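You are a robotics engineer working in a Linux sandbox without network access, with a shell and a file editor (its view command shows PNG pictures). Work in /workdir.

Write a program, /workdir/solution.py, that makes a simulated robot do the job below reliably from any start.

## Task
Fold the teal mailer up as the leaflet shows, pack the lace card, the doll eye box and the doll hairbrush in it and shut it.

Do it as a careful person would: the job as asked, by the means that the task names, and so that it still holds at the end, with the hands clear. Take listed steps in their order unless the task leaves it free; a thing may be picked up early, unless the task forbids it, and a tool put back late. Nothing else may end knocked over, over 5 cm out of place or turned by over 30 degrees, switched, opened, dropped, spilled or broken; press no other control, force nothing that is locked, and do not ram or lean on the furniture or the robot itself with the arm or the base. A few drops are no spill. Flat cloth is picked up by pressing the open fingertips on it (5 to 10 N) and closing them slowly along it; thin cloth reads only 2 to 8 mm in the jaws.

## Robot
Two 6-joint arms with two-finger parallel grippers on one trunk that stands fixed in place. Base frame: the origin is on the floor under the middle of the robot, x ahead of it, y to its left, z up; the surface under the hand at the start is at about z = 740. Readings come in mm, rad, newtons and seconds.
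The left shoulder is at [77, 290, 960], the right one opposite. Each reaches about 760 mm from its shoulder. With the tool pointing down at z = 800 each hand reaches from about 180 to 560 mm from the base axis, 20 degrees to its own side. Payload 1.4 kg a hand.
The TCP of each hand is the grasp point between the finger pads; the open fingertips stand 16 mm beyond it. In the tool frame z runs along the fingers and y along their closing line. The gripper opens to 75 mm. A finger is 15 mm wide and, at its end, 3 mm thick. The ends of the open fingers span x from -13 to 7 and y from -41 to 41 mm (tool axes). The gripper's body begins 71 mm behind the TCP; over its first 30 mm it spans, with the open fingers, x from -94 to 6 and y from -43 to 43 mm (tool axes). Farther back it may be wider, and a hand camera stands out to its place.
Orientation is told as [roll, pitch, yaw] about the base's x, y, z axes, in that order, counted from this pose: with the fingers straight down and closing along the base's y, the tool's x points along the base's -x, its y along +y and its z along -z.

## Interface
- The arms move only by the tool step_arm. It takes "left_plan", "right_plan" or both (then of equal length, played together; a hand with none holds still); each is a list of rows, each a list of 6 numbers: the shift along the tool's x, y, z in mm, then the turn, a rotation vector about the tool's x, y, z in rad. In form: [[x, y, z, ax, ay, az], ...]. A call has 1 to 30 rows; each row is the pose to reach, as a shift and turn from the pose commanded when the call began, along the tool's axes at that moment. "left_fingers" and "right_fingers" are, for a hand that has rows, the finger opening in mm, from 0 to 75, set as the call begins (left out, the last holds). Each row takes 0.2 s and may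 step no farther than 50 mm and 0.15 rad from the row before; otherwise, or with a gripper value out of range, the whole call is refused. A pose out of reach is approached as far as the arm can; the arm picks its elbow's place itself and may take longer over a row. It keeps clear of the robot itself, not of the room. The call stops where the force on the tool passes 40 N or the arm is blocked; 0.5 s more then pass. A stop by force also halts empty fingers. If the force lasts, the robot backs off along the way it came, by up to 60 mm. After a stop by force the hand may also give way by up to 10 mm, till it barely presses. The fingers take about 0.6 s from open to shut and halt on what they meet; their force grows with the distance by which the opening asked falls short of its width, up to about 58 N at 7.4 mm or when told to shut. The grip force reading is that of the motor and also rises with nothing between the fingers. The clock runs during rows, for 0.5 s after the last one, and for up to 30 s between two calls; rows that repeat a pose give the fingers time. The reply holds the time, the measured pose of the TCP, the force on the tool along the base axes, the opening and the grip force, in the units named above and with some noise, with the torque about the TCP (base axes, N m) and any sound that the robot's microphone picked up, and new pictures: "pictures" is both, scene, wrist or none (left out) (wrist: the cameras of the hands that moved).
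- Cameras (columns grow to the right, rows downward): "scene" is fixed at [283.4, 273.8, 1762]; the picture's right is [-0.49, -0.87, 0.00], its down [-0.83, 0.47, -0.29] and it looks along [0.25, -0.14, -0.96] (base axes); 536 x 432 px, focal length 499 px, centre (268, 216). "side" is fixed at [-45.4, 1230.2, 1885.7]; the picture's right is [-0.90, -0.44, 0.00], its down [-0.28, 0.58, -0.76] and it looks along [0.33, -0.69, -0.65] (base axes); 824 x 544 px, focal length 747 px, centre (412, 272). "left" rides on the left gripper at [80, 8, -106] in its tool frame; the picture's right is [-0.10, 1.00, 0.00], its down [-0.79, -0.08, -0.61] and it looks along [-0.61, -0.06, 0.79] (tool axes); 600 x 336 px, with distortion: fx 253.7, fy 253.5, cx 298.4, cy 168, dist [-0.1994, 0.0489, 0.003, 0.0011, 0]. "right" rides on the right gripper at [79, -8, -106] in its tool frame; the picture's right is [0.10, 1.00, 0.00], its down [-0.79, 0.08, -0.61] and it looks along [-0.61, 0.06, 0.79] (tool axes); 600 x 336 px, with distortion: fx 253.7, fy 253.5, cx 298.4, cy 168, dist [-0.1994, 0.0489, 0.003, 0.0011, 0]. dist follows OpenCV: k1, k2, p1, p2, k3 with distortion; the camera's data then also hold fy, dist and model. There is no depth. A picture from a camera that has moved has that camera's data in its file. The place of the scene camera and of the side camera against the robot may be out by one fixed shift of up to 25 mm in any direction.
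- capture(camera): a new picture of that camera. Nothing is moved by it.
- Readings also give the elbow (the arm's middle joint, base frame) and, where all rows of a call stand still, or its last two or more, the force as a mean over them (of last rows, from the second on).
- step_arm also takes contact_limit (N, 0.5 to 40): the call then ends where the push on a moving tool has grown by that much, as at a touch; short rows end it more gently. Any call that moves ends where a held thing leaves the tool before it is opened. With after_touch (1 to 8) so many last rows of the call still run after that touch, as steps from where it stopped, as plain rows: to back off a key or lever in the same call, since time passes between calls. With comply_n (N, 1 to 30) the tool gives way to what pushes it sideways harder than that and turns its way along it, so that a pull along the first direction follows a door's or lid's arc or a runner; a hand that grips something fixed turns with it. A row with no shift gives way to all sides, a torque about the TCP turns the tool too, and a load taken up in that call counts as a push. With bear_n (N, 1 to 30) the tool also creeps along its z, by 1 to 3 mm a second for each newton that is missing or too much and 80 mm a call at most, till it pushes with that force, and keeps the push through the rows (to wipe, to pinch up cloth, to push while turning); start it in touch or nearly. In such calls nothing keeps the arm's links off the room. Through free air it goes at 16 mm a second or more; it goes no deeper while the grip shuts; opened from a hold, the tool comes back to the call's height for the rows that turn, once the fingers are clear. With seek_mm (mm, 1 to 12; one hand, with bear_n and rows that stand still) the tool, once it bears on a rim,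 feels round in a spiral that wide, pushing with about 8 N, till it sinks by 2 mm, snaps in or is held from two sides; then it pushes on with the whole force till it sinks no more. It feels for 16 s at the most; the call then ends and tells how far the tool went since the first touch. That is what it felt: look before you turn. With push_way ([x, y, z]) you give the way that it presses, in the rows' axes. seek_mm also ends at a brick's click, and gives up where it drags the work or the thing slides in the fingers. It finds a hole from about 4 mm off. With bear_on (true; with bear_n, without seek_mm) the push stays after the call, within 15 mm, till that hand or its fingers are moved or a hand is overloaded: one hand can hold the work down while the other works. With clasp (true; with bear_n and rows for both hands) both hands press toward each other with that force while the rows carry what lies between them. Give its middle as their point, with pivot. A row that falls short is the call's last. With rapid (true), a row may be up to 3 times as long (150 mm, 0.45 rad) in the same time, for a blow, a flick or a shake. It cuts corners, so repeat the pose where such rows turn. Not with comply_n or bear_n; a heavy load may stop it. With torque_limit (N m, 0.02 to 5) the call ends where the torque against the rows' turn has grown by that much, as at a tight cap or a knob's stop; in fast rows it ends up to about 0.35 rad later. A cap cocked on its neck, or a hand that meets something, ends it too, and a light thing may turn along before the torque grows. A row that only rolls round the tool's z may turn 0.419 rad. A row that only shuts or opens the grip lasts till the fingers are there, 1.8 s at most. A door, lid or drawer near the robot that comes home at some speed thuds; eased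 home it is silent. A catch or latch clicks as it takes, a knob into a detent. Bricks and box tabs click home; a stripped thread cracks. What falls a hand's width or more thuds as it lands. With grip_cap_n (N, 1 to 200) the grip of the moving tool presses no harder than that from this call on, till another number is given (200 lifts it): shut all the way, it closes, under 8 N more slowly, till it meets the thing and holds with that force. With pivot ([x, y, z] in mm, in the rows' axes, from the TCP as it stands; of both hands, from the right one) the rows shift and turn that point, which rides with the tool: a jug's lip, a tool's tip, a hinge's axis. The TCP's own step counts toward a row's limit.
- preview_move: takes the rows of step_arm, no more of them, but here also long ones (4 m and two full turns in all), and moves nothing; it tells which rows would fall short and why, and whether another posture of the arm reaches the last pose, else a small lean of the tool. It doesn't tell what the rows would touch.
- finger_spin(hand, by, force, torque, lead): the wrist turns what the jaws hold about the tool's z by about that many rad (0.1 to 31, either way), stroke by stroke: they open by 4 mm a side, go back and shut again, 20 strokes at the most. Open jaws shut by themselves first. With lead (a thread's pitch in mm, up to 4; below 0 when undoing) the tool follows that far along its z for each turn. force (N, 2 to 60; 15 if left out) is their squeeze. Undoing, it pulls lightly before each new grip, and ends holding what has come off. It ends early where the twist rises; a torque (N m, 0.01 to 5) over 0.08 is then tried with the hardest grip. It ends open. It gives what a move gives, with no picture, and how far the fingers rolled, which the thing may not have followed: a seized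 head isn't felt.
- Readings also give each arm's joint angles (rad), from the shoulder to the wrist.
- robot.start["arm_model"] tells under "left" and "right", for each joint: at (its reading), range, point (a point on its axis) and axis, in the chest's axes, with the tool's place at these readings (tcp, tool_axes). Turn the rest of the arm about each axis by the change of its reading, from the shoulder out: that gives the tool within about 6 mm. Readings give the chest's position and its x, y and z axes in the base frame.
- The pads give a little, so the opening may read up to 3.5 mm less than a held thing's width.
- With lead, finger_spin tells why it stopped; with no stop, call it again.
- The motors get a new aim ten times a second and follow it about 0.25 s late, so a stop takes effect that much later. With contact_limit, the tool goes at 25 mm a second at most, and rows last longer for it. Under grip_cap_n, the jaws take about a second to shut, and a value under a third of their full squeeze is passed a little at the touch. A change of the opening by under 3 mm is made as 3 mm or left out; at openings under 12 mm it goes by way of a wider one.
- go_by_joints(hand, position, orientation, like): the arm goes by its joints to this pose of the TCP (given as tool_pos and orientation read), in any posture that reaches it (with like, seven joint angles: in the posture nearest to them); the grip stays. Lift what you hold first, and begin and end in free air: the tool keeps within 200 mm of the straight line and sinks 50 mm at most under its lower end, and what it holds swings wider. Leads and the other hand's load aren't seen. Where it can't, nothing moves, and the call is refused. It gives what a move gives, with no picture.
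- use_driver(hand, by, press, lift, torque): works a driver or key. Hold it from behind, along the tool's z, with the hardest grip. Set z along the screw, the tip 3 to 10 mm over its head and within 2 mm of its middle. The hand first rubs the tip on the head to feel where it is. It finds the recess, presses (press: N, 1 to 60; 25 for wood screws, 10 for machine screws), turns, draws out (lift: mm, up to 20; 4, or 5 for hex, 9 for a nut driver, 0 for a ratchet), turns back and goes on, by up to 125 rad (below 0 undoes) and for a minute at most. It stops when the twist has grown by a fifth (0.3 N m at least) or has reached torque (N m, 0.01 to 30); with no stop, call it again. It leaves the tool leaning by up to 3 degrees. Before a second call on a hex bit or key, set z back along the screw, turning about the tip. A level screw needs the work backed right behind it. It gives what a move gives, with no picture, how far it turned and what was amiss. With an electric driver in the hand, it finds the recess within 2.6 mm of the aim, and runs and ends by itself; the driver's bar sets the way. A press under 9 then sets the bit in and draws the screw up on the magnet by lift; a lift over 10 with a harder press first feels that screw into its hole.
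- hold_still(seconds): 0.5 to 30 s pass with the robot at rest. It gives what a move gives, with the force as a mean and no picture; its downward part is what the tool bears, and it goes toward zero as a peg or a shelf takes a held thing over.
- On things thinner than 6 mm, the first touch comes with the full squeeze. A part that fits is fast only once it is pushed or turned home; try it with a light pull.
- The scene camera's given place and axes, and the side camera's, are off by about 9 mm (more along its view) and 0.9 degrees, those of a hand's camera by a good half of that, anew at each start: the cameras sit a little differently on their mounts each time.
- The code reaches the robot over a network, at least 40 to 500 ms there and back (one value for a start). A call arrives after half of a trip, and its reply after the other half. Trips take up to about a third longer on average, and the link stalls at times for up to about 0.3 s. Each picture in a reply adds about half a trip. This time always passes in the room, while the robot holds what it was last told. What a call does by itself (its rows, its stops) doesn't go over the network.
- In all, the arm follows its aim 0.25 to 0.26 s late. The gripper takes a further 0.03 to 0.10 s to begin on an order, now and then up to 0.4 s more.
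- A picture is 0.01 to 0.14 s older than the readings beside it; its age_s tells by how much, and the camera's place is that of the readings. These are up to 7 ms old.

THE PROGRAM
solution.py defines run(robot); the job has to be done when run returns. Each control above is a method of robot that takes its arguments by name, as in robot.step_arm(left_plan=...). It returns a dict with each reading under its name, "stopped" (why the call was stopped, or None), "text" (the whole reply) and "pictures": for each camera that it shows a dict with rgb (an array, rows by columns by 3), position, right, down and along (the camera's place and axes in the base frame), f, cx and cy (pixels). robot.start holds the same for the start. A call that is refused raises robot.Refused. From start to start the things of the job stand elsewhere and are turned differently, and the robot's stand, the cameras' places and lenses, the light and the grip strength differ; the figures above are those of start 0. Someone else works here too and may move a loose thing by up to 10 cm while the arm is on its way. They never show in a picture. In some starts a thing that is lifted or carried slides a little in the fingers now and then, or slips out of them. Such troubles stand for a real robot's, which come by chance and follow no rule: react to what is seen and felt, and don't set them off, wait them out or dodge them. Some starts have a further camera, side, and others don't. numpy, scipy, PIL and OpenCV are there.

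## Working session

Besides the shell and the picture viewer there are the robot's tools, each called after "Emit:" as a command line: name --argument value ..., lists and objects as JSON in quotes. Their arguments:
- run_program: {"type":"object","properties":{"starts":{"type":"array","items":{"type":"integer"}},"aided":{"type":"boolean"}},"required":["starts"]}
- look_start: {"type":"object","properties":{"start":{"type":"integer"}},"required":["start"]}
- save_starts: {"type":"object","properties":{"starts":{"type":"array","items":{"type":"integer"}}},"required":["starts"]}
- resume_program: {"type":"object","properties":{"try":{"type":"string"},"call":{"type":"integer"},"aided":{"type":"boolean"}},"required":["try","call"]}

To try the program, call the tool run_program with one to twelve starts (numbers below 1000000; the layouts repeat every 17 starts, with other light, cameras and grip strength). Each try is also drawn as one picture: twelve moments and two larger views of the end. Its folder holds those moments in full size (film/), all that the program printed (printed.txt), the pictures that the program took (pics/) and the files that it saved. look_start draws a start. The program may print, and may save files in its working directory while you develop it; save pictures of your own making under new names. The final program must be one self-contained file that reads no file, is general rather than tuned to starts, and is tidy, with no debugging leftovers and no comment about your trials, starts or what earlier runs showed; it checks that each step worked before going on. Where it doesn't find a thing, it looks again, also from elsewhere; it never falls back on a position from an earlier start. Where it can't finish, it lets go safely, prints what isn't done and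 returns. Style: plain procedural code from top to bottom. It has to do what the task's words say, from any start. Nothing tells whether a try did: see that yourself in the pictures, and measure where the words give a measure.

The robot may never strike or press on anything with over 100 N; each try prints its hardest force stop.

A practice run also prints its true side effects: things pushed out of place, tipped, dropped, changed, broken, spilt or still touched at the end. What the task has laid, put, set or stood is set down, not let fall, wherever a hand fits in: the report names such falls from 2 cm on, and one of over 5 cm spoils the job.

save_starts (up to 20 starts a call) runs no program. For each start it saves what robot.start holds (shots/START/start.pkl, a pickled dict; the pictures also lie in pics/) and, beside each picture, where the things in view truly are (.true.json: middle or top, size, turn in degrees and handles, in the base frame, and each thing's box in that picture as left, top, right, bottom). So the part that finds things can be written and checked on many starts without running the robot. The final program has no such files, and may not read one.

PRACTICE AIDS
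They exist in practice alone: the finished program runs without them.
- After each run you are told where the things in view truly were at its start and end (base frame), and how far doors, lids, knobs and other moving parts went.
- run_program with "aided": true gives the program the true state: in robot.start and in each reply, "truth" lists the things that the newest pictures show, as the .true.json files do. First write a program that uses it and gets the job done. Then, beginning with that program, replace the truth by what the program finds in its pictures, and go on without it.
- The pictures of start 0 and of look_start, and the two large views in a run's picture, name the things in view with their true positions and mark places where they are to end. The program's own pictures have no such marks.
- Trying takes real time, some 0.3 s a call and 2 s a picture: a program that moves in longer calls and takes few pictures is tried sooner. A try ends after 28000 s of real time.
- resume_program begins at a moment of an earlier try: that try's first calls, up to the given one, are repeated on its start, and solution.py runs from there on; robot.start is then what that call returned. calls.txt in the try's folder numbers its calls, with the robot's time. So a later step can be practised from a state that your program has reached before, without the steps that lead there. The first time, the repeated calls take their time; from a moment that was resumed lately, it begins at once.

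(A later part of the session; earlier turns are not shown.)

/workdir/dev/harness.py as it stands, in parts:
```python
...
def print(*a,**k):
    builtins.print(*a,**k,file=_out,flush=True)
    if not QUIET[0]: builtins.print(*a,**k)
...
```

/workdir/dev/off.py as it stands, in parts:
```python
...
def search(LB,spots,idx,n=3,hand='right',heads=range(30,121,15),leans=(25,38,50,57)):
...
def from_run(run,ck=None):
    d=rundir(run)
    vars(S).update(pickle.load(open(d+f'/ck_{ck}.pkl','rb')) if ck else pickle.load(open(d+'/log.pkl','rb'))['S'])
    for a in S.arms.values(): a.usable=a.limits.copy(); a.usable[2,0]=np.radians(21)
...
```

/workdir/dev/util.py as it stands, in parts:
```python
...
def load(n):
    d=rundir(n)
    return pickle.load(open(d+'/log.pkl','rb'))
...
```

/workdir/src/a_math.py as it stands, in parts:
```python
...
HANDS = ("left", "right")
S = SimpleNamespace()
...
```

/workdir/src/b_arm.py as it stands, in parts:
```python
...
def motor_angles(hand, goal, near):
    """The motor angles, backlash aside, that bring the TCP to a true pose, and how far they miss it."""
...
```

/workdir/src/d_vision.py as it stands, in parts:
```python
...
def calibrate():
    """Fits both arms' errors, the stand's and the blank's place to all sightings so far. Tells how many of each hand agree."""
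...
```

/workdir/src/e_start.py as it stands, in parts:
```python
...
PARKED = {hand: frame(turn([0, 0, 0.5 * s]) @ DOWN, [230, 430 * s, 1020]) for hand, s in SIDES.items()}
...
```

```bash
cd /workdir && cat > dev/brief.sh <<'E'
#!/bin/bash
# brief.sh RUN : the notable lines of each start
for d in runs/$1_start*; do echo "== $d"; grep -E "Backing|STOPPED|REACH|TROUBLE|Not fin|END|Trace|Error|ready|sure|TILT" $d/out.txt | cut -c1-200; done
E
chmod +x dev/brief.sh; dev/brief.sh 098; grep -E "^(fold|shut|slide_b)" runs/098_start13/out.txt | cut -c1-170
```

```text
== runs/098_start13
  at 84 ['learn_robot', 'learn_arm', 'travel'] Backing off: the right hand cannot reach [ 230. -430. 1020.]
  at 169 ['learn_robot', 'learn_arm', 'travel'] Backing off: the right hand cannot reach [ 230. -430. 1020.]
  at 254 ['get_ready', 'get_ready', 'learn_robot', 'learn_arm', 'travel'] Backing off: the right hand cannot reach [ 230. -430. 1020.]
Not finished: the right hand cannot reach [ 230. -430. 1020.]
```

```bash
cd /workdir && cat > tmp/u6.py <<'E'
exec(open('/workdir/dev/off.py').read())
from_run('98.13'); print(calibrate(), len(S.sightings), S.mailer.place, S.stand)
for h in HANDS:
    a=S.arms[h]; print(h,np.degrees(a.errors[:6]),a.errors[6:12]*1000,a.errors[18:21],a.errors[24:27])
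    q,m=motor_angles(h,PARKED[h],a.q); print(np.degrees(q),m)
E
python3 tmp/u6.py
```

```text
{'left': np.int64(12), 'right': np.int64(11)} 23 [377.6 229.8  -0.5] [-0.  -0.  -2.1 -0.  -0.   0. ]
left [-0.3  0.6  0.9  3.7 -0.2 -1.3] [ 0.   0.7  1.2  7.9 14.7  0. ] [20.8  0.6  0.6] [ 4.7  2.2 -2.8]
[-37.3  -6.2  99.7  81.5  91.4  -7.6] 0.001336501900062296
right [-0.   0.7 -0.2 -5.5 -0.9  1.7] [ 0.   0.8  1.5  6.7  5.1 -0. ] [-20.9  -0.5  -0.6] [ 5.1  3.4 -1. ]
[-33.    1.7  94.5  89.6  91.3  -6.1] 5.7621574747734225
```

```bash
cd /workdir && cat dev/dry.py; cat dev/scan.py | head -40; cat > tmp/u7.py <<'E'
exec(open('/workdir/dev/off.py').read())
import os,re
E=[]
for d in sorted(glob.glob('/workdir/runs/0[6-9]*_start*')):
    if not os.path.exists(d+'/out.txt'): continue
    m=re.search(r'ready (\d+).*ck (\d+)',open(d+'/out.txt').read())
    if not m: continue
    St=pickle.load(open(d+f'/ck_{m.group(2)}.pkl','rb'))
    print(os.path.basename(d),*[str(np.r_[np.degrees(St['arms'][h].errors[:6]),St['arms'][h].errors[18:21]]) for h in HANDS])
E
python3 tmp/u7.py | cut -c1-160
```

```text
# dry run: arms follow perfectly; records gaps per stage
exec(open('/workdir/dev/off.py').read())
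REC=[]; STAGE=['']; TRUTH={'lid':{'now':90}}
def rep(*a,**k): pass
def sync(*a,**k): pass
def note(*a,**k): pass
_aims=aims_along
def aims_along(hand,path,pushes):
    A=_aims(hand,path,pushes); arm=S.arms[hand]; q=arm.q
    for p,a in zip(path,A):
        q=motor_angles(hand,p,q)[0]; REC.append((STAGE[0],hand,q,a,arm.opening,S.arms[other(hand)].aim.copy()))
    arm.next=q; return A
def send(aims,fingers=None,**o):
    for h,a in aims.items():
        arm=S.arms[h]
        if fingers and fingers.get(h) is not None: arm.opening=fingers[h]
        arm.q=arm.next if getattr(arm,'next',None) is not None else a[-1]; arm.next=None; arm.aim=a[-1]; arm.way=np.zeros(6)
        S.reply[h+'_grip_width']=max(arm.opening,9)
    S.reply['stopped']=None
    return S.reply
def settle(*a,**k): pass
def travel(hand,pose,fingers=None):
    arm=S.arms[hand]; q=posture(hand,pose)
    if q is None: raise Trouble(f'{hand} cannot reach {pose[:3,3].round()}')
    arm.q=arm.aim=q; arm.goal=pose; arm.push=np.zeros(3); arm.extra=np.zeros(3); arm.way=np.zeros(6)
    if fingers is not None: arm.opening=fingers
    REC.append((STAGE[0],hand,q,q,arm.opening,S.arms[other(hand)].aim.copy())); return S.reply
def judge(boxes={}):
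    out={}
    for st,h,q,a,op,mate in REC:
        o=out.setdefault(st,{}); put=lambda k,v:o.__setitem__(k,min(o.get(k,999),v)); arm=S.arms[h]
        m,r=arm_balls(h,a,op); put('plat',box_gaps(PLATFORM,m[:-3],r[:-3]).min()-20)
        put('lim'+h[0],np.degrees(np.minimum(q-arm.limits[:,0],arm.limits[:,1]-q).min()))
        put('guard',balls_gap(guarded_balls(h,a),guarded_balls(other(h),mate))+5)
        m,r=arm_balls(h,q,op)
        for k,b in boxes.items(): put(k,box_gaps(b,m,r).min())
    REC.clear(); return out
exec(open('/workdir/dev/dry.py').read())
def A(**k): S.mailer.angles.update({n.replace('_',' '):v for n,v in k.items()})
NB={'board':((-174,-38,0),(174,33,27),0),'head':((-80,-142,87),(-80,-142,87),73),'stand':((-205,-190,0),(-20,-95,70),0),'leaf':((178,-360,0),(330,70,130),0),'leaf2':((212,-360,0),(330,70,280),0),'leaf1':((272,232,0),(400,663,280),0)}
def boxes_for(*os): return {k+str(i or ''):(vec(lo)+(*o,740),vec(hi)+(*o,740),r) for i,o in enumerate(os) for k,(lo,hi,r) in NB.items()}
BOXES=boxes_for((425,-210),(475,-210))
C=dict(right_inner=20,left_inner=24,front=17,left_wing=27); W=dict(C,back=80); F=dict(W,front=80); E1=dict(F,right_front_ear=88,right_back_ear=88); E2=dict(E1,left_front_ear=88,left_back_ear=88)
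L1=dict(E2,front=87,back=87,left_outer=90,left_top=90,left_inner=90); L2=dict(L1,right_outer=90,right_top=90,right_inner=90); LW=dict(L2,left_wing=90); RW=dict(LW,right_wing=90)
def score(f,state,pl,boxes=BOXES):
    for h in HANDS: S.arms[h].q=S.arms[h].aim=Q0[h]; S.arms[h].next=None
    S.mailer=make_mailer(pl[0],pl[1],np.radians(pl[2])); A(**state); REC.clear()
    for h in HANDS: travel(h,PARKED[h],75)
    try: stand_by(*HANDS); REC.clear(); f()
    except Trouble as e: REC.clear(); return {'reach'+('l' if 'left' in str(e) else 'r'):-99}
    return {k:v-(8 if k in boxes else 0) for k,v in judge(boxes)[''].items()}
def scan(name,f,state,xs=(365,380,395,410),ys=(60,80,100,120,140,170,200),yaw=0):
    print(name,'y:',ys)
    for x in xs:
        row=[]
        for y in ys:
            g=score(f,state,(x,y,yaw)); k=min(g,key=g.get); row.append('%3d %-6s'%(g[k],k[:6]))
        print('  ',x,'|'.join(row))
nominal(); Q0={h:S.arms[h].q.copy() for h in HANDS}
def ears(s): hold_floor(other(s)); fold_ear(s,'front'); fold_ear(s,'back'); lift_off(other(s))
def left(): hold_floor('right'); raise_side('left'); lift_off('right'); pull_walls_up('right'); latch_side('left'); release_ears('right')
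def right(): hold_floor('left'); raise_side('right'); latch_side('right'); lift_off('left',90)
def lw(): hold_side('right'); fold_wing('left'); stand_by('left'); leave_side('right')
def rw(): hold_side('left'); fold_wing('right')
def tuck(): hold_side('left'); bend_tuck()
def shut(): hold_side('left'); pinch_tuck(); leave_side('left'); stand_by('left'); shut_lid()
084_start1 [ 0.7  0.6  0.5 -1.2  1.4  3.4  0.7  1.2  1. ] [ 0.7  0.6 -0.5 -0.3  2.   4.3 -0.7 -1.2 -1. ]
084_start3 [ 0.5  0.5  0.1 -1.9  1.3  4.2 -0.9 -1.2  0.5] [ 0.5  0.  -0.3 -1.3  1.5 -2.   0.9  1.2 -0.6]
084_start4 [ 0.4  0.   0.2  0.2  0.5  0.9  3.7 -1.8 -1.3] [ 0.4 -0.   0.4 -1.4  1.9 -1.5 -3.7  1.8  1.3]
084_start6 [ 0.2  0.5  0.5  0.   0.9  2.  -2.1 -1.4  1.2] [ 0.2  0.2  0.4  1.1  0.4 -1.1  2.   1.4 -1.3]
084_start7 [ 0.3  0.5  0.2  1.7  0.4  0.5 -3.4 -0.2  1.1] [ 0.2 -0.   0.6  2.9 -0.1 -2.4  3.4  0.2 -1.2]
084_start8 [-0.1  0.1  0.1  2.6  1.2 -5.7  9.8 -1.9  0.1] [ 0.   0.7 -1.  -2.1 -0.6  2.4 -9.9  1.9 -0.1]
086_start0 [ 0.2  0.1  0.  -1.   0.   1.8  6.8  0.6 -0.9] [ 0.3 -0.3 -0.5 -3.4  1.1  2.2 -6.7 -0.6  0.9]
086_start1 [ 0.7  0.7  0.4 -1.1  1.4  3.4  0.6  1.3  0.8] [ 0.7  0.6 -0.5 -0.3  1.9  4.3 -0.6 -1.3 -0.8]
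086_start2 [ 0.1  0.2  0.5 -0.7 -0.  -2.2 -9.9 -0.8  1.8] [-0.   0.3  0.1  4.6 -0.3 -1.7  9.8  0.8 -1.9]
086_start3 [ 0.5  0.5  0.1 -1.9  1.3  4.1 -0.8 -1.3  0.5] [ 0.5  0.1 -0.2 -1.3  1.4 -2.   0.8  1.3 -0.6]
086_start5 [-0.   0.5 -0.3  0.7  0.8 -2.  -0.6  0.2  1.7] [-0.   0.1 -0.6  0.6 -1.1  2.9  0.5 -0.2 -1.8]
086_start8 [-0.1  0.1  0.3  2.3  1.2 -5.8  9.5 -2.5  1. ] [ 0.   0.  -0.2 -2.5 -0.8  2.4 -9.4  2.5 -1. ]
091_start10 [ 0.3  0.2 -0.5  0.2  0.7  3.5  0.7  0.7  0.1] [ 0.3  0.1 -0.4 -0.5  0.7  0.7 -0.7 -0.7 -0.1]
091_start11 [ 0.7  0.2  0.1 -1.1  4.   1.4 -8.1 -3.8  2.1] [ 0.6 -0.5  0.5  1.1  1.8  0.9  8.1  3.8 -2.1]
091_start12 [-0.   0.3 -0.5  1.6  0.2  0.8 -0.9 -0.1 -0.7] [-0.  -0.   0.1  0.9 -0.8 -1.8  0.9  0.1  0.6]
091_start14 [ 0.1  0.4  0.4 -0.9 -2.2  0.2  1.3  0.3  1. ] [ 0.1  0.  -0.4  1.1  2.5  1.7 -1.4 -0.3 -1. ]
091_start9 [ 0.2 -0.1  0.8  2.3  1.7 -0.7 -1.7  0.3  1.1] [ 0.2 -0.1 -0.   2.3 -2.   0.9  1.7 -0.3 -1.2]
```

```bash
cd /workdir && wc -l src/*.py dev/*.py && ls runs | tail -12
```

```text
    92 src/a_math.py
   265 src/b_arm.py
   100 src/c_mailer.py
   235 src/d_vision.py
    78 src/d_vision2.py
   113 src/d_vision3.py
   106 src/e_start.py
   194 src/f_hand.py
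   115 src/f_look.py
   158 src/g_fold.py
   109 src/h_walls.py
   218 src/i_sides.py
   233 src/j_things.py
   174 src/k_lid.py
    43 src/l_run.py
    37 dev/bot.py
     3 dev/cr.py
    37 dev/dry.py
    20 dev/e1.py
     5 dev/e10.py
     6 dev/e11.py
    11 dev/e12.py
    17 dev/e13.py
     8 dev/e14.py
     3 dev/e15.py
     6 dev/e16.py
     4 dev/e17.py
     7 dev/e18.py
    19 dev/e19.py
     9 dev/e2.py
    12 dev/e3.py
    17 dev/e4.py
    25 dev/e5.py
    13 dev/e6.py
    22 dev/e7.py
    21 dev/e8.py
     9 dev/e9.py
     4 dev/ed.py
    67 dev/fit0.py
    30 dev/fit1.py
    64 dev/fit2.py
   118 dev/harness.py
    43 dev/kin.py
    10 dev/lg.py
   124 dev/off.py
    29 dev/scan.py
    15 dev/show.py
    35 dev/util.py
     1 dev/x.py
  3084 total
091_start11
091_start12
091_start13
091_start14
091_start9
092_start10
093_start10
094_start10
095_start10
096_start10
097_start12
098_start13
```

```bash
cd /workdir && cat src/a_math.py src/b_arm.py
```

```text
"""Folds a roll-end mailer with two arms, packs three things in it and shuts it.

Lengths are in mm and poses are 4 x 4 matrices in the world frame, in which the table top is z = TABLE.
"""
import re
from itertools import product
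from types import SimpleNamespace

import cv2
import numpy as np
from scipy.ndimage import map_coordinates
from scipy.sparse.csgraph import dijkstra
from scipy.spatial.distance import cdist
from scipy.spatial.transform import Rotation

TABLE = 740.0
HANDS = ("left", "right")
S = SimpleNamespace()


class Trouble(Exception):
    """A step has gone wrong."""


# ---------------------------------------------------------------- geometry

DOWN = np.diag([-1.0, 1.0, -1.0])
UP = np.array([0.0, 0.0, 1.0])


def vec(*x):
    return np.array(x[0] if len(x) == 1 else x, float)


def unit(v):
    v = np.asarray(v, float)
    return v / (np.linalg.norm(v, axis=-1, keepdims=True) + 1e-12)


def turn(rotvec):
    return cv2.Rodrigues(np.asarray(rotvec, float))[0]


def rotvec_of(R):
    return Rotation.from_matrix(R).as_rotvec()


def frame(R, p):
    M = np.eye(4)
    M[:3, :3], M[:3, 3] = R, p
    return M


def inverse(M):
    return frame(M[:3, :3].T, -M[:3, :3].T @ M[:3, 3])


def apply(M, X):
    return np.asarray(X, float) @ M[:3, :3].T + M[:3, 3]


def nudge(x):
    """The pose of a shift x[:3] and a turn x[3:6]."""
    return frame(turn(x[3:6]), x[:3])


def twist_of(M):
    return np.r_[M[:3, 3], rotvec_of(M[:3, :3])]


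def on_table(x, y, yaw, z=TABLE):
    return frame(turn([0, 0, yaw]), [x, y, z])


def raised(pose, shift):
    return frame(pose[:3, :3], pose[:3, 3] + shift)


def squared_up(R):
    u, _, v = np.linalg.svd(R)
    return u @ v


def wrap(angle, period=2 * np.pi):
    return (angle + period / 2) % period - period / 2


def jacobian(f, x, steps):
    r = f(x)
    return r, np.stack([(f(x + np.eye(len(x))[i] * s) - r) / s for i, s in enumerate(steps)], 1)


# ---------------------------------------------------------------- the arms' model

JOINTS, ELBOW = [0, 1, 3, 4, 5, 6], 2
CHEST = vec(0, 0, 960)
TIP = vec(-0.7, 0, 16)
STIFFNESS = vec(80, 80, 80, 10, 10, 10)
FRICTION = vec(4, 14.5, 11, 9, 7, 8) / 1000
# With the command much farther ahead of the tool than this, the robot takes the arm for blocked.
MOST_LEAD = 92.0
# What is estimated for an arm, as (expected, spread): joint offsets, flex under weight (rad per N m),
# backlash, the place of its base and the place of its camera on the mount.
ARM_GUESS = np.r_[np.zeros(6), vec(0, 0.75, 2.5, 9, 9, 0) / 1000, vec(3, 1.2, 1, 0.8, 1.6, 0.7) / 1000, np.zeros(12)]
ARM_SPREAD = np.r_[vec(8, 12, 12, 40, 30, 45) / 1000, vec(0.01, 0.5, 1, 3, 5, 0.01) / 1000, np.full(6, 0.001),
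                   [12, 4, 2.5, 0.002, 0.002, 0.002], [4, 4, 8, 0.007, 0.007, 0.007]]


def read_pose(reply, hand):
    return frame(Rotation.from_euler("xyz", reply[hand + "_orientation"]).as_matrix() @ DOWN, reply[hand + "_tool_pos"])


def camera_pose(picture):
    return frame(squared_up(vec([picture["right"], picture["down"], picture["along"]]).T), picture["position"])


def make_arm(start, hand):
    model = start["arm_model"][hand]
    arm = SimpleNamespace(
        at=vec(model["at"])[JOINTS], limits=vec(model["range"])[JOINTS], axes=unit(vec(model["axis"])[JOINTS]),
        points=vec(model["point"])[JOINTS] + CHEST, home=frame(squared_up(vec(model["tool_axes"]).T), model["tcp"] + CHEST),
        mount=inverse(read_pose(start, hand)) @ camera_pose(start["pictures"][hand]),
        errors=ARM_GUESS.copy(), commanded=read_pose(start, hand), opening=start[hand + "_grip_width"])
    arm.usable = arm.limits.copy()
    arm.usable[ELBOW, 0] = np.radians(21)
    arm.q, arm.aim, arm.way, arm.push = arm.at.copy(), arm.at.copy(), np.zeros(6), np.zeros(3)
    arm.extra, arm.contact, arm.load, arm.lost = np.zeros(3), TIP, np.zeros((0, 3)), True
    return arm


def forward(arm, q):
    """The TCP's pose as the motors read it, with each joint's axis and a point on it."""
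    M, axes, points = np.eye(4), np.zeros((6, 3)), np.zeros((6, 3))
    for i in range(6):
        axes[i], points[i] = M[:3, :3] @ arm.axes[i], M[:3, :3] @ arm.points[i] + M[:3, 3]
        R = turn(arm.axes[i] * (q[i] - arm.at[i]))
        M = M @ frame(R, arm.points[i] - R @ arm.points[i])
    return M @ arm.home, axes, points


def solve_joints(arm, goal, q):
    """Joint angles near q for a pose as the motors read it, and how far they miss it."""
    weights, q = vec(1, 1, 1, 200, 200, 200), np.array(q)
    for _ in range(60):
        M, axes, points = forward(arm, q)
        miss = np.r_[goal[:3, 3] - M[:3, 3], rotvec_of(goal[:3, :3] @ M[:3, :3].T)] * weights
        if np.linalg.norm(miss) < 0.02:
            break
        Jm = np.vstack([np.cross(axes, M[:3, 3] - points).T, axes.T]) * weights[:, None]
        step = np.linalg.solve(Jm.T @ Jm + 20 * np.eye(6), Jm.T @ miss)
        q = np.clip(q + step * min(1, 0.4 / (abs(step).max() + 1e-12)), *arm.limits.T)
    return q, np.linalg.norm(miss)


def weight_torques(arm, q):
    M, axes, points = forward(arm, q)
    links = [(1.47, 2, points[1:3].mean(0)), (0.98, 3, points[2:4].mean(0)), (0.47, 4, points[3:5].mean(0)),
             (0.4, 5, points[5]), (0.7, 6, apply(M, [-44, 0, -90]))]
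    lever = np.stack([axes[:, 1], -axes[:, 0], np.zeros(6)], 1)
    torques = np.zeros(6)
    for mass, n, middle in links:
        torques[:n] += 9.81e-3 * mass * ((middle - points[:n]) * lever[:n]).sum(1)
    return torques


def base_pose(arm, errors, stand):
    foot = frame(np.eye(3), arm.points[0])
    chest = frame(np.eye(3), CHEST)
    return chest @ nudge(stand) @ inverse(chest) @ foot @ nudge(errors[18:24]) @ inverse(foot)


def link_angles(errors, q, way, torques):
    return q + errors[:6] + errors[6:12] * torques - errors[12:18] * way


def true_pose(hand):
    """Where the TCP really is, by the last readings."""
    arm = S.arms[hand]
    q = link_angles(arm.errors, arm.q, arm.way, weight_torques(arm, arm.q))
    return base_pose(arm, arm.errors, S.stand) @ forward(arm, q)[0]


def true_mount(arm):
    return arm.mount @ nudge(arm.errors[24:30])


def motor_angles(hand, goal, near):
    """The motor angles, backlash aside, that bring the TCP to a true pose, and how far they miss it."""
    arm = S.arms[hand]
    seed = np.clip(near, *arm.usable.T) + arm.errors[:6]
    q, miss = solve_joints(arm, inverse(base_pose(arm, arm.errors, S.stand)) @ goal, seed)
    q = q - arm.errors[:6] - arm.errors[6:12] * weight_torques(arm, q)
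    return q, miss + 200 * np.abs(q - np.clip(q, *arm.usable.T)).sum()


# ---------------------------------------------------------------- moving

def call(name, **arguments):
    """Runs a control of the robot and keeps its readings."""
    try:
        reply = getattr(S.robot, name)(**arguments)
    except S.robot.Refused as refusal:
        raise Trouble(f"{name} was refused: {refusal}") from None
    if "left_tool_pos" in reply:
        S.reply = reply
        S.clicks += reply["text"].count("click")
        for hand, arm in S.arms.items():
            arm.q = solve_joints(arm, read_pose(reply, hand), vec(reply[hand + "_joint angles"])[JOINTS])[0]
            arm.way = np.clip((arm.aim - arm.q) / (0.5 * FRICTION), -1, 1)
    return reply


def part_way(A, B, share):
    return frame(turn(share * rotvec_of(B[:3, :3] @ A[:3, :3].T)) @ A[:3, :3], A[:3, 3] + share * (B[:3, 3] - A[:3, 3]))


def between(A, B, step, angle=0.1):
    """Even poses from A (left out) to B."""
    twist = twist_of(inverse(A) @ B)
    n = int(max(1, np.ceil(np.linalg.norm(twist[:3]) / step), np.ceil(np.linalg.norm(twist[3:]) / angle)))
    return [part_way(A, B, i / n) for i in range(1, n + 1)]


def lose_command(*hands):
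    """Notes that the robot has changed the commanded poses; they are near the measured ones."""
    for hand in hands:
        arm = S.arms[hand]
        arm.commanded, arm.aim, arm.lost = read_pose(S.reply, hand), arm.q.copy(), True


def send(aims, fingers=None, jolts=0, **options):
    """Plays lists of motor aims, one list a hand, in as many calls as they need.

    Card that comes free between the fingers ends a call; unless a thing is being carried, the rest is then played on.
    So it is after as many stops by force as jolts are expected.
    """
    rows = {hand: [] for hand in aims}
    for i in range(max(len(a) for a in aims.values())):
        legs = {hand: (rows[hand][-1] if i else (S.arms[hand].commanded, None), a[min(i, len(a) - 1)]) for hand, a in aims.items()}
        legs = {hand: (last[0], forward(S.arms[hand], aim)[0], aim) for hand, (last, aim) in legs.items()}
        n = max(len(between(A, B, 48, 0.145)) for A, B, _ in legs.values())
        for hand, (A, B, aim) in legs.items():
            rows[hand] += [(part_way(A, B, k / n), aim) for k in range(1, n + 1)]
    for first in range(0, len(next(iter(rows.values()))), 30):
        arguments = dict(options)
        for hand in aims:
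            arm, part = S.arms[hand], rows[hand][first:first + 30]
            arguments[hand + "_plan"] = [twist_of(inverse(arm.commanded) @ pose).tolist() for pose, _ in part]
            arm.commanded, arm.aim = part[-1][0], solve_joints(arm, *part[-1])[0]
            if fingers and fingers.get(hand) is not None:
                arguments[hand + "_fingers"] = arm.opening = float(fingers[hand])
        reply = call("step_arm", **arguments)
        if reply["stopped"]:
            done = first + int((re.findall(r"row (\d+)", reply["stopped"]) or [1])[0]) - 1
            rest = {hand: [aim for _, aim in rows[hand][done:]] if hand in aims else [arm.aim] for hand, arm in S.arms.items()}
            lose_command(*HANDS)
            if "left the tool" in reply["stopped"] and not any(len(arm.load) for arm in S.arms.values()):
                return send(rest, fingers, jolts, **options)
            if "force on the tool" in reply["stopped"] and jolts:
                return send(rest, fingers, jolts - 1, **options)
            raise Trouble(reply["stopped"])
        for hand in aims:
            if f"{hand} hand out of reach" in reply["text"]:
                lose_command(hand)
                S.caution += 8
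                raise Trouble(f"the {hand} arm was held back")
    return reply


def out_of_reach(hand, pose):
    """The trouble of a pose out of reach; for the next try the mailer is to lie a little nearer or farther."""
    away = (pose[:3, 3] - S.arms[hand].points[0]) * (1, 1, 0)
    S.aside = np.clip(S.aside + 7 * unit(away) * np.sign(360 - np.linalg.norm(away)), -15, 15)
    return Trouble(f"the {hand} hand cannot reach {pose[:3, 3].round()}")


def aims_along(hand, path, pushes):
    """Motor aims that lead the TCP through true poses in spite of friction and backlash, exerting these forces."""
    arm = S.arms[hand]
    lash = arm.errors[12:18]
    before, way, aims = arm.q - lash * arm.way, arm.way.copy(), []
    for pose, force in zip(path, pushes):
        q, miss = motor_angles(hand, pose, before)
        if miss > 3:
            raise out_of_reach(hand, pose)
        way = np.clip(way + (q - before) / 0.0012, -1, 1)
        M, axes, points = forward(arm, q)
        levers = np.cross(axes, apply(M, arm.contact) - points)
        lead = levers @ force / 1000 / STIFFNESS
        lead *= MOST_LEAD / max(MOST_LEAD, np.linalg.norm(lead @ levers))
        aims.append(np.clip(q + way * (FRICTION + lash) + lead, *arm.usable.T))
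        before = q
    arm.goal, arm.push = path[-1], pushes[-1]
    return aims


def rows_to(hand, poses, step, push):
    """Poses and forces, row by row, of straight lines through poses; push (N) is one force for all or one for each."""
    arm, path, pushes = S.arms[hand], [], []
    last, last_force = arm.goal, arm.push
    for pose, force in zip(poses, np.broadcast_to(np.zeros(3) if push is None else push, (len(poses), 3))):
        leg = between(last, pose, step, min(0.13, 0.03 + step / 200))
        leg += [pose] * (int(np.linalg.norm(force - last_force) / 2) - len(leg))
        path += leg
        pushes += list(np.linspace(last_force, force, len(leg) + 1)[1:])
        last, last_force = pose, force
    return path, pushes


def follow(hand, poses, step=20, fingers=None, push=None, rest=1, **options):
    """Moves in straight lines through true poses, step mm to a row."""
    path, pushes = rows_to(hand, poses, step, push)
    return send({hand: aims_along(hand, path + path[-1:] * rest, pushes + pushes[-1:] * rest)}, {hand: fingers}, **options)


def settle(hand, within=0.8):
    """Works off what is left between the hand and its goal in free air."""
    arm = S.arms[hand]
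    for _ in range(4):
        if np.linalg.norm(true_pose(hand)[:3, 3] - arm.goal[:3, 3]) < within:
            break
        short = motor_angles(hand, arm.goal, arm.q)[0] - (arm.q - arm.errors[12:18] * arm.way)
        pushing = np.sign(short) * (arm.aim - arm.q) > 0.5 * FRICTION
        aim = np.where(pushing, arm.aim + short, arm.q + short + 0.85 * np.sign(short) * FRICTION)
        send({hand: [np.where(abs(short) > 0.001, aim, arm.aim)] * 2})


def jump(hand, pose):
    """Goes to a true pose by the joints, which also makes the commanded pose known."""
    arm = S.arms[hand]
    arm.aim = motor_angles(hand, pose, arm.q)[0]
    target = forward(arm, arm.aim)[0]
    angles = Rotation.from_matrix(target[:3, :3] @ DOWN).as_euler("xyz")
    call("go_by_joints", hand=hand, position=target[:3, 3].tolist(), orientation=angles.tolist(), like=np.insert(arm.aim, 2, 0).tolist())
    arm.commanded, arm.goal, arm.lost = target, pose, False


def fingertip(hand):
    return apply(true_pose(hand), TIP)


def guide(hand, poses, axes, pushes, most, step=8, fingers=None, slack=24):
    """Leads the fingertips through poses against a load, pushing harder where they trail, by slack mm at most.

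    The pushes expected and the most that is added to them (N) are given along each pose's own axes.
    """
    arm, count = S.arms[hand], len(poses)
    for pose, R, push in zip(poses, np.broadcast_to(axes, (count, 3, 3)), np.broadcast_to(pushes, (count, 3))):
        follow(hand, [pose], step=step, fingers=fingers, push=R @ (push + arm.extra), rest=0)
        lag = apply(pose, TIP) - fingertip(hand)
        if np.linalg.norm(lag) > slack:
            raise Trouble(f"the {hand} fingers are held up")
        M, joints, points = forward(arm, arm.q)
        levers = np.cross(joints, apply(M, TIP) - points)
        give = levers.T @ (levers / STIFFNESS[:, None]) / 1000
        more = 0.7 * np.linalg.solve(give + 1.5 * np.eye(3), lag)
        arm.extra = np.clip(arm.extra + R.T @ more, -vec(most), most)
```

```bash
cd /workdir && cat src/e_start.py src/l_run.py
```

```text
# ---------------------------------------------------------------- getting ready

PARKED = {hand: frame(turn([0, 0, 0.5 * s]) @ DOWN, [230, 430 * s, 1020]) for hand, s in SIDES.items()}


def begin(robot):
    S.robot, S.reply, S.stand, S.clicks, S.caution, S.aside = robot, robot.start, np.zeros(6), 0, 0, np.zeros(3)
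    S.arms = {hand: make_arm(robot.start, hand) for hand in HANDS}
    S.fixed_cameras, S.obstacles, S.things, S.packed = {}, [], {}, []
    S.mailer = make_mailer(400, 150, 0)
    for hand in HANDS:
        S.arms[hand].goal = read_pose(robot.start, hand)


def park(hand):
    here = true_pose(hand)
    jump(hand, frame(here[:3, :3], [*here[:2, 3], max(here[2, 3], 1000)]))
    travel(hand, PARKED[hand], 75)


def find_blank(scene):
    """Finds the flat blank roughly: in the scene camera's view, or else with the left hand's."""
    for lookout in (None, (370, 330, 90, 0), (370, 180, 90, 0)):
        for view in views_from("left", [lookout]) if lookout else [scene]:
            place, fit = search_mailer(view, np.radians(np.arange(-60, 61, 3)))
            if fit > 0.6:
                S.mailer.place = place
                return
    raise Trouble("the blank was not found")


def viewpoints(hand, count):
    """Varied poses of a hand from which its camera sees much of the blank, in a short order."""
    arm, room, random, chosen = S.arms[hand], surroundings(hand), np.random.default_rng(len(S.sightings)), []
    middle = spot(40, 0, 0)
    middle = middle + unit(arm.points[0] - middle) * (1, 1, 0) * np.clip(np.hypot(*(arm.points[0] - middle)[:2]) - 510, 0, 130)
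    for _ in range(300 * count):
        place = middle + random.uniform((-130, -200, 70), (60, 200, 190))
        heading = np.arctan2(*(place - arm.points[0])[1::-1])
        R = turn([0, 0, heading + random.uniform(-1.6, 1.6)]) @ turn([*random.uniform(-0.6, 0.6, 2), 0]) @ DOWN
        pose = frame(R, place)
        eye, sight = apply(pose, [80, 0, -106]), R @ vec(-0.4, 0, 0.9)
        if sight[2] > -0.65 or np.linalg.norm(eye + sight * (TABLE - eye[2]) / sight[2] - middle) > 110 or place[0] > 560:
            continue
        q, miss = motor_angles(hand, pose, arm.q)
        if miss < 0.5 and min((q - arm.usable[:, 0]).min(), (arm.usable[:, 1] - q).min()) > 0.15 and room(q, 75) > 35:
            chosen.append((q[5], pose))
        if len(chosen) == count:
            break
    return [pose for _, pose in sorted(chosen, key=lambda c: c[0])]


def learn_arm(hand):
    """Looks at the flat blank from many poses and calibrates the arm by it."""
    for count in (12, 6, 6):
        for number, pose in enumerate(viewpoints(hand, count)):
            if has_room(hand, pose):
                travel(hand, pose, 75 * (number % 2))
                call("hold_still", seconds=0.5)
                known = sum(s.hand == hand for s in S.sightings)
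                if add_sighting(take_view(hand), wide=known < 4) and known in (0, 1, 3):
                    calibrate()
        if calibrate()[hand] >= 10:
            return travel(hand, PARKED[hand], 75)
    raise Trouble(f"the {hand} hand's pictures of the blank do not agree")


def learn_robot():
    """Calibrates both arms and the scene camera on the flat blank, which has to lie still meanwhile."""
    S.sightings, S.stand = [], np.zeros(6)
    for hand in HANDS:
        S.arms[hand].errors = ARM_GUESS.copy()
        park(hand)
    before = take_view("scene")
    find_blank(before)
    for hand in HANDS:
        learn_arm(hand)
    cameras = [locate_camera(view, S.mailer, FIXED_SPREAD, (30, 20, 12, 6, 3, 3))[0] for view in (before, take_view("scene"))]
    corners = apply(on_table(*S.mailer.place), np.pad(PANELS["floor"].outline, ((0, 0), (0, 1))))
    if abs(project(before.picture, cameras[0], corners) - project(before.picture, cameras[1], corners)).max() > 2:
        raise Trouble("the blank has been moved")
    S.fixed_cameras["scene"] = cameras[1]


def survey_table():
    """Finds the other work on the table, which is to be kept clear of, and the things."""
    views = [take_view("scene")] + views_from("right", LOOKOUTS[:3])
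    S.station, fit = locate_station(views)
    if fit < 0.3:
        raise Trouble("the other work on the table was not made out")
    S.obstacles = [(vec(low) + (*S.station, TABLE), vec(high) + (*S.station, TABLE), skin) for low, high, skin in FURNITURE]
    find_things(LOOKS, views)


def get_ready():
    for step in (learn_robot, survey_table):
        for tries_left in (2, 1, 0):
            try:
                step()
                break
            except Trouble as trouble:
                if not tries_left:
                    raise
                back_off(trouble)


# ---------------------------------------------------------------- the job

def fold(names, least, step, *arguments):
    """Repeats a step till the pictures show these folds at so many degrees or more."""
    for tries_left in range(5, -1, -1):
        if min(S.mailer.angles[name] for name in names) >= least:
            S.aside = np.zeros(3)
            return
        if not tries_left:
            raise Trouble(f"the mailer's {names[0]} would not fold")
        try:
            step(*arguments)
        except Trouble as trouble:
            back_off(trouble)
        look(names)


def do_job():
    for name in CREASES:
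        fold([name], 11, crease, name)
    fold(["back"], 70, fold_back_wall)
    fold(["front"], 73, fold_front_wall)
    for name in ("right front ear", "right back ear", "left front ear", "left back ear"):
        fold([name], 72, fold_ear, name)
    for side in HANDS:
        fold([f"{side} outer"], 80, fold_side, side)
    for name in LOOKS:
        if name not in S.packed:
            pack(name)
    for side in HANDS:
        fold([f"{side} wing"], 82, fold_wing, side)
    fold(["tuck"], 50, bend_tuck)
    fold(["lid"], 83, shut_lid)


def run(robot):
    begin(robot)
    try:
        get_ready()
        do_job()
    except Trouble as trouble:
        back_off(trouble)
        print("Not finished:", trouble)
```

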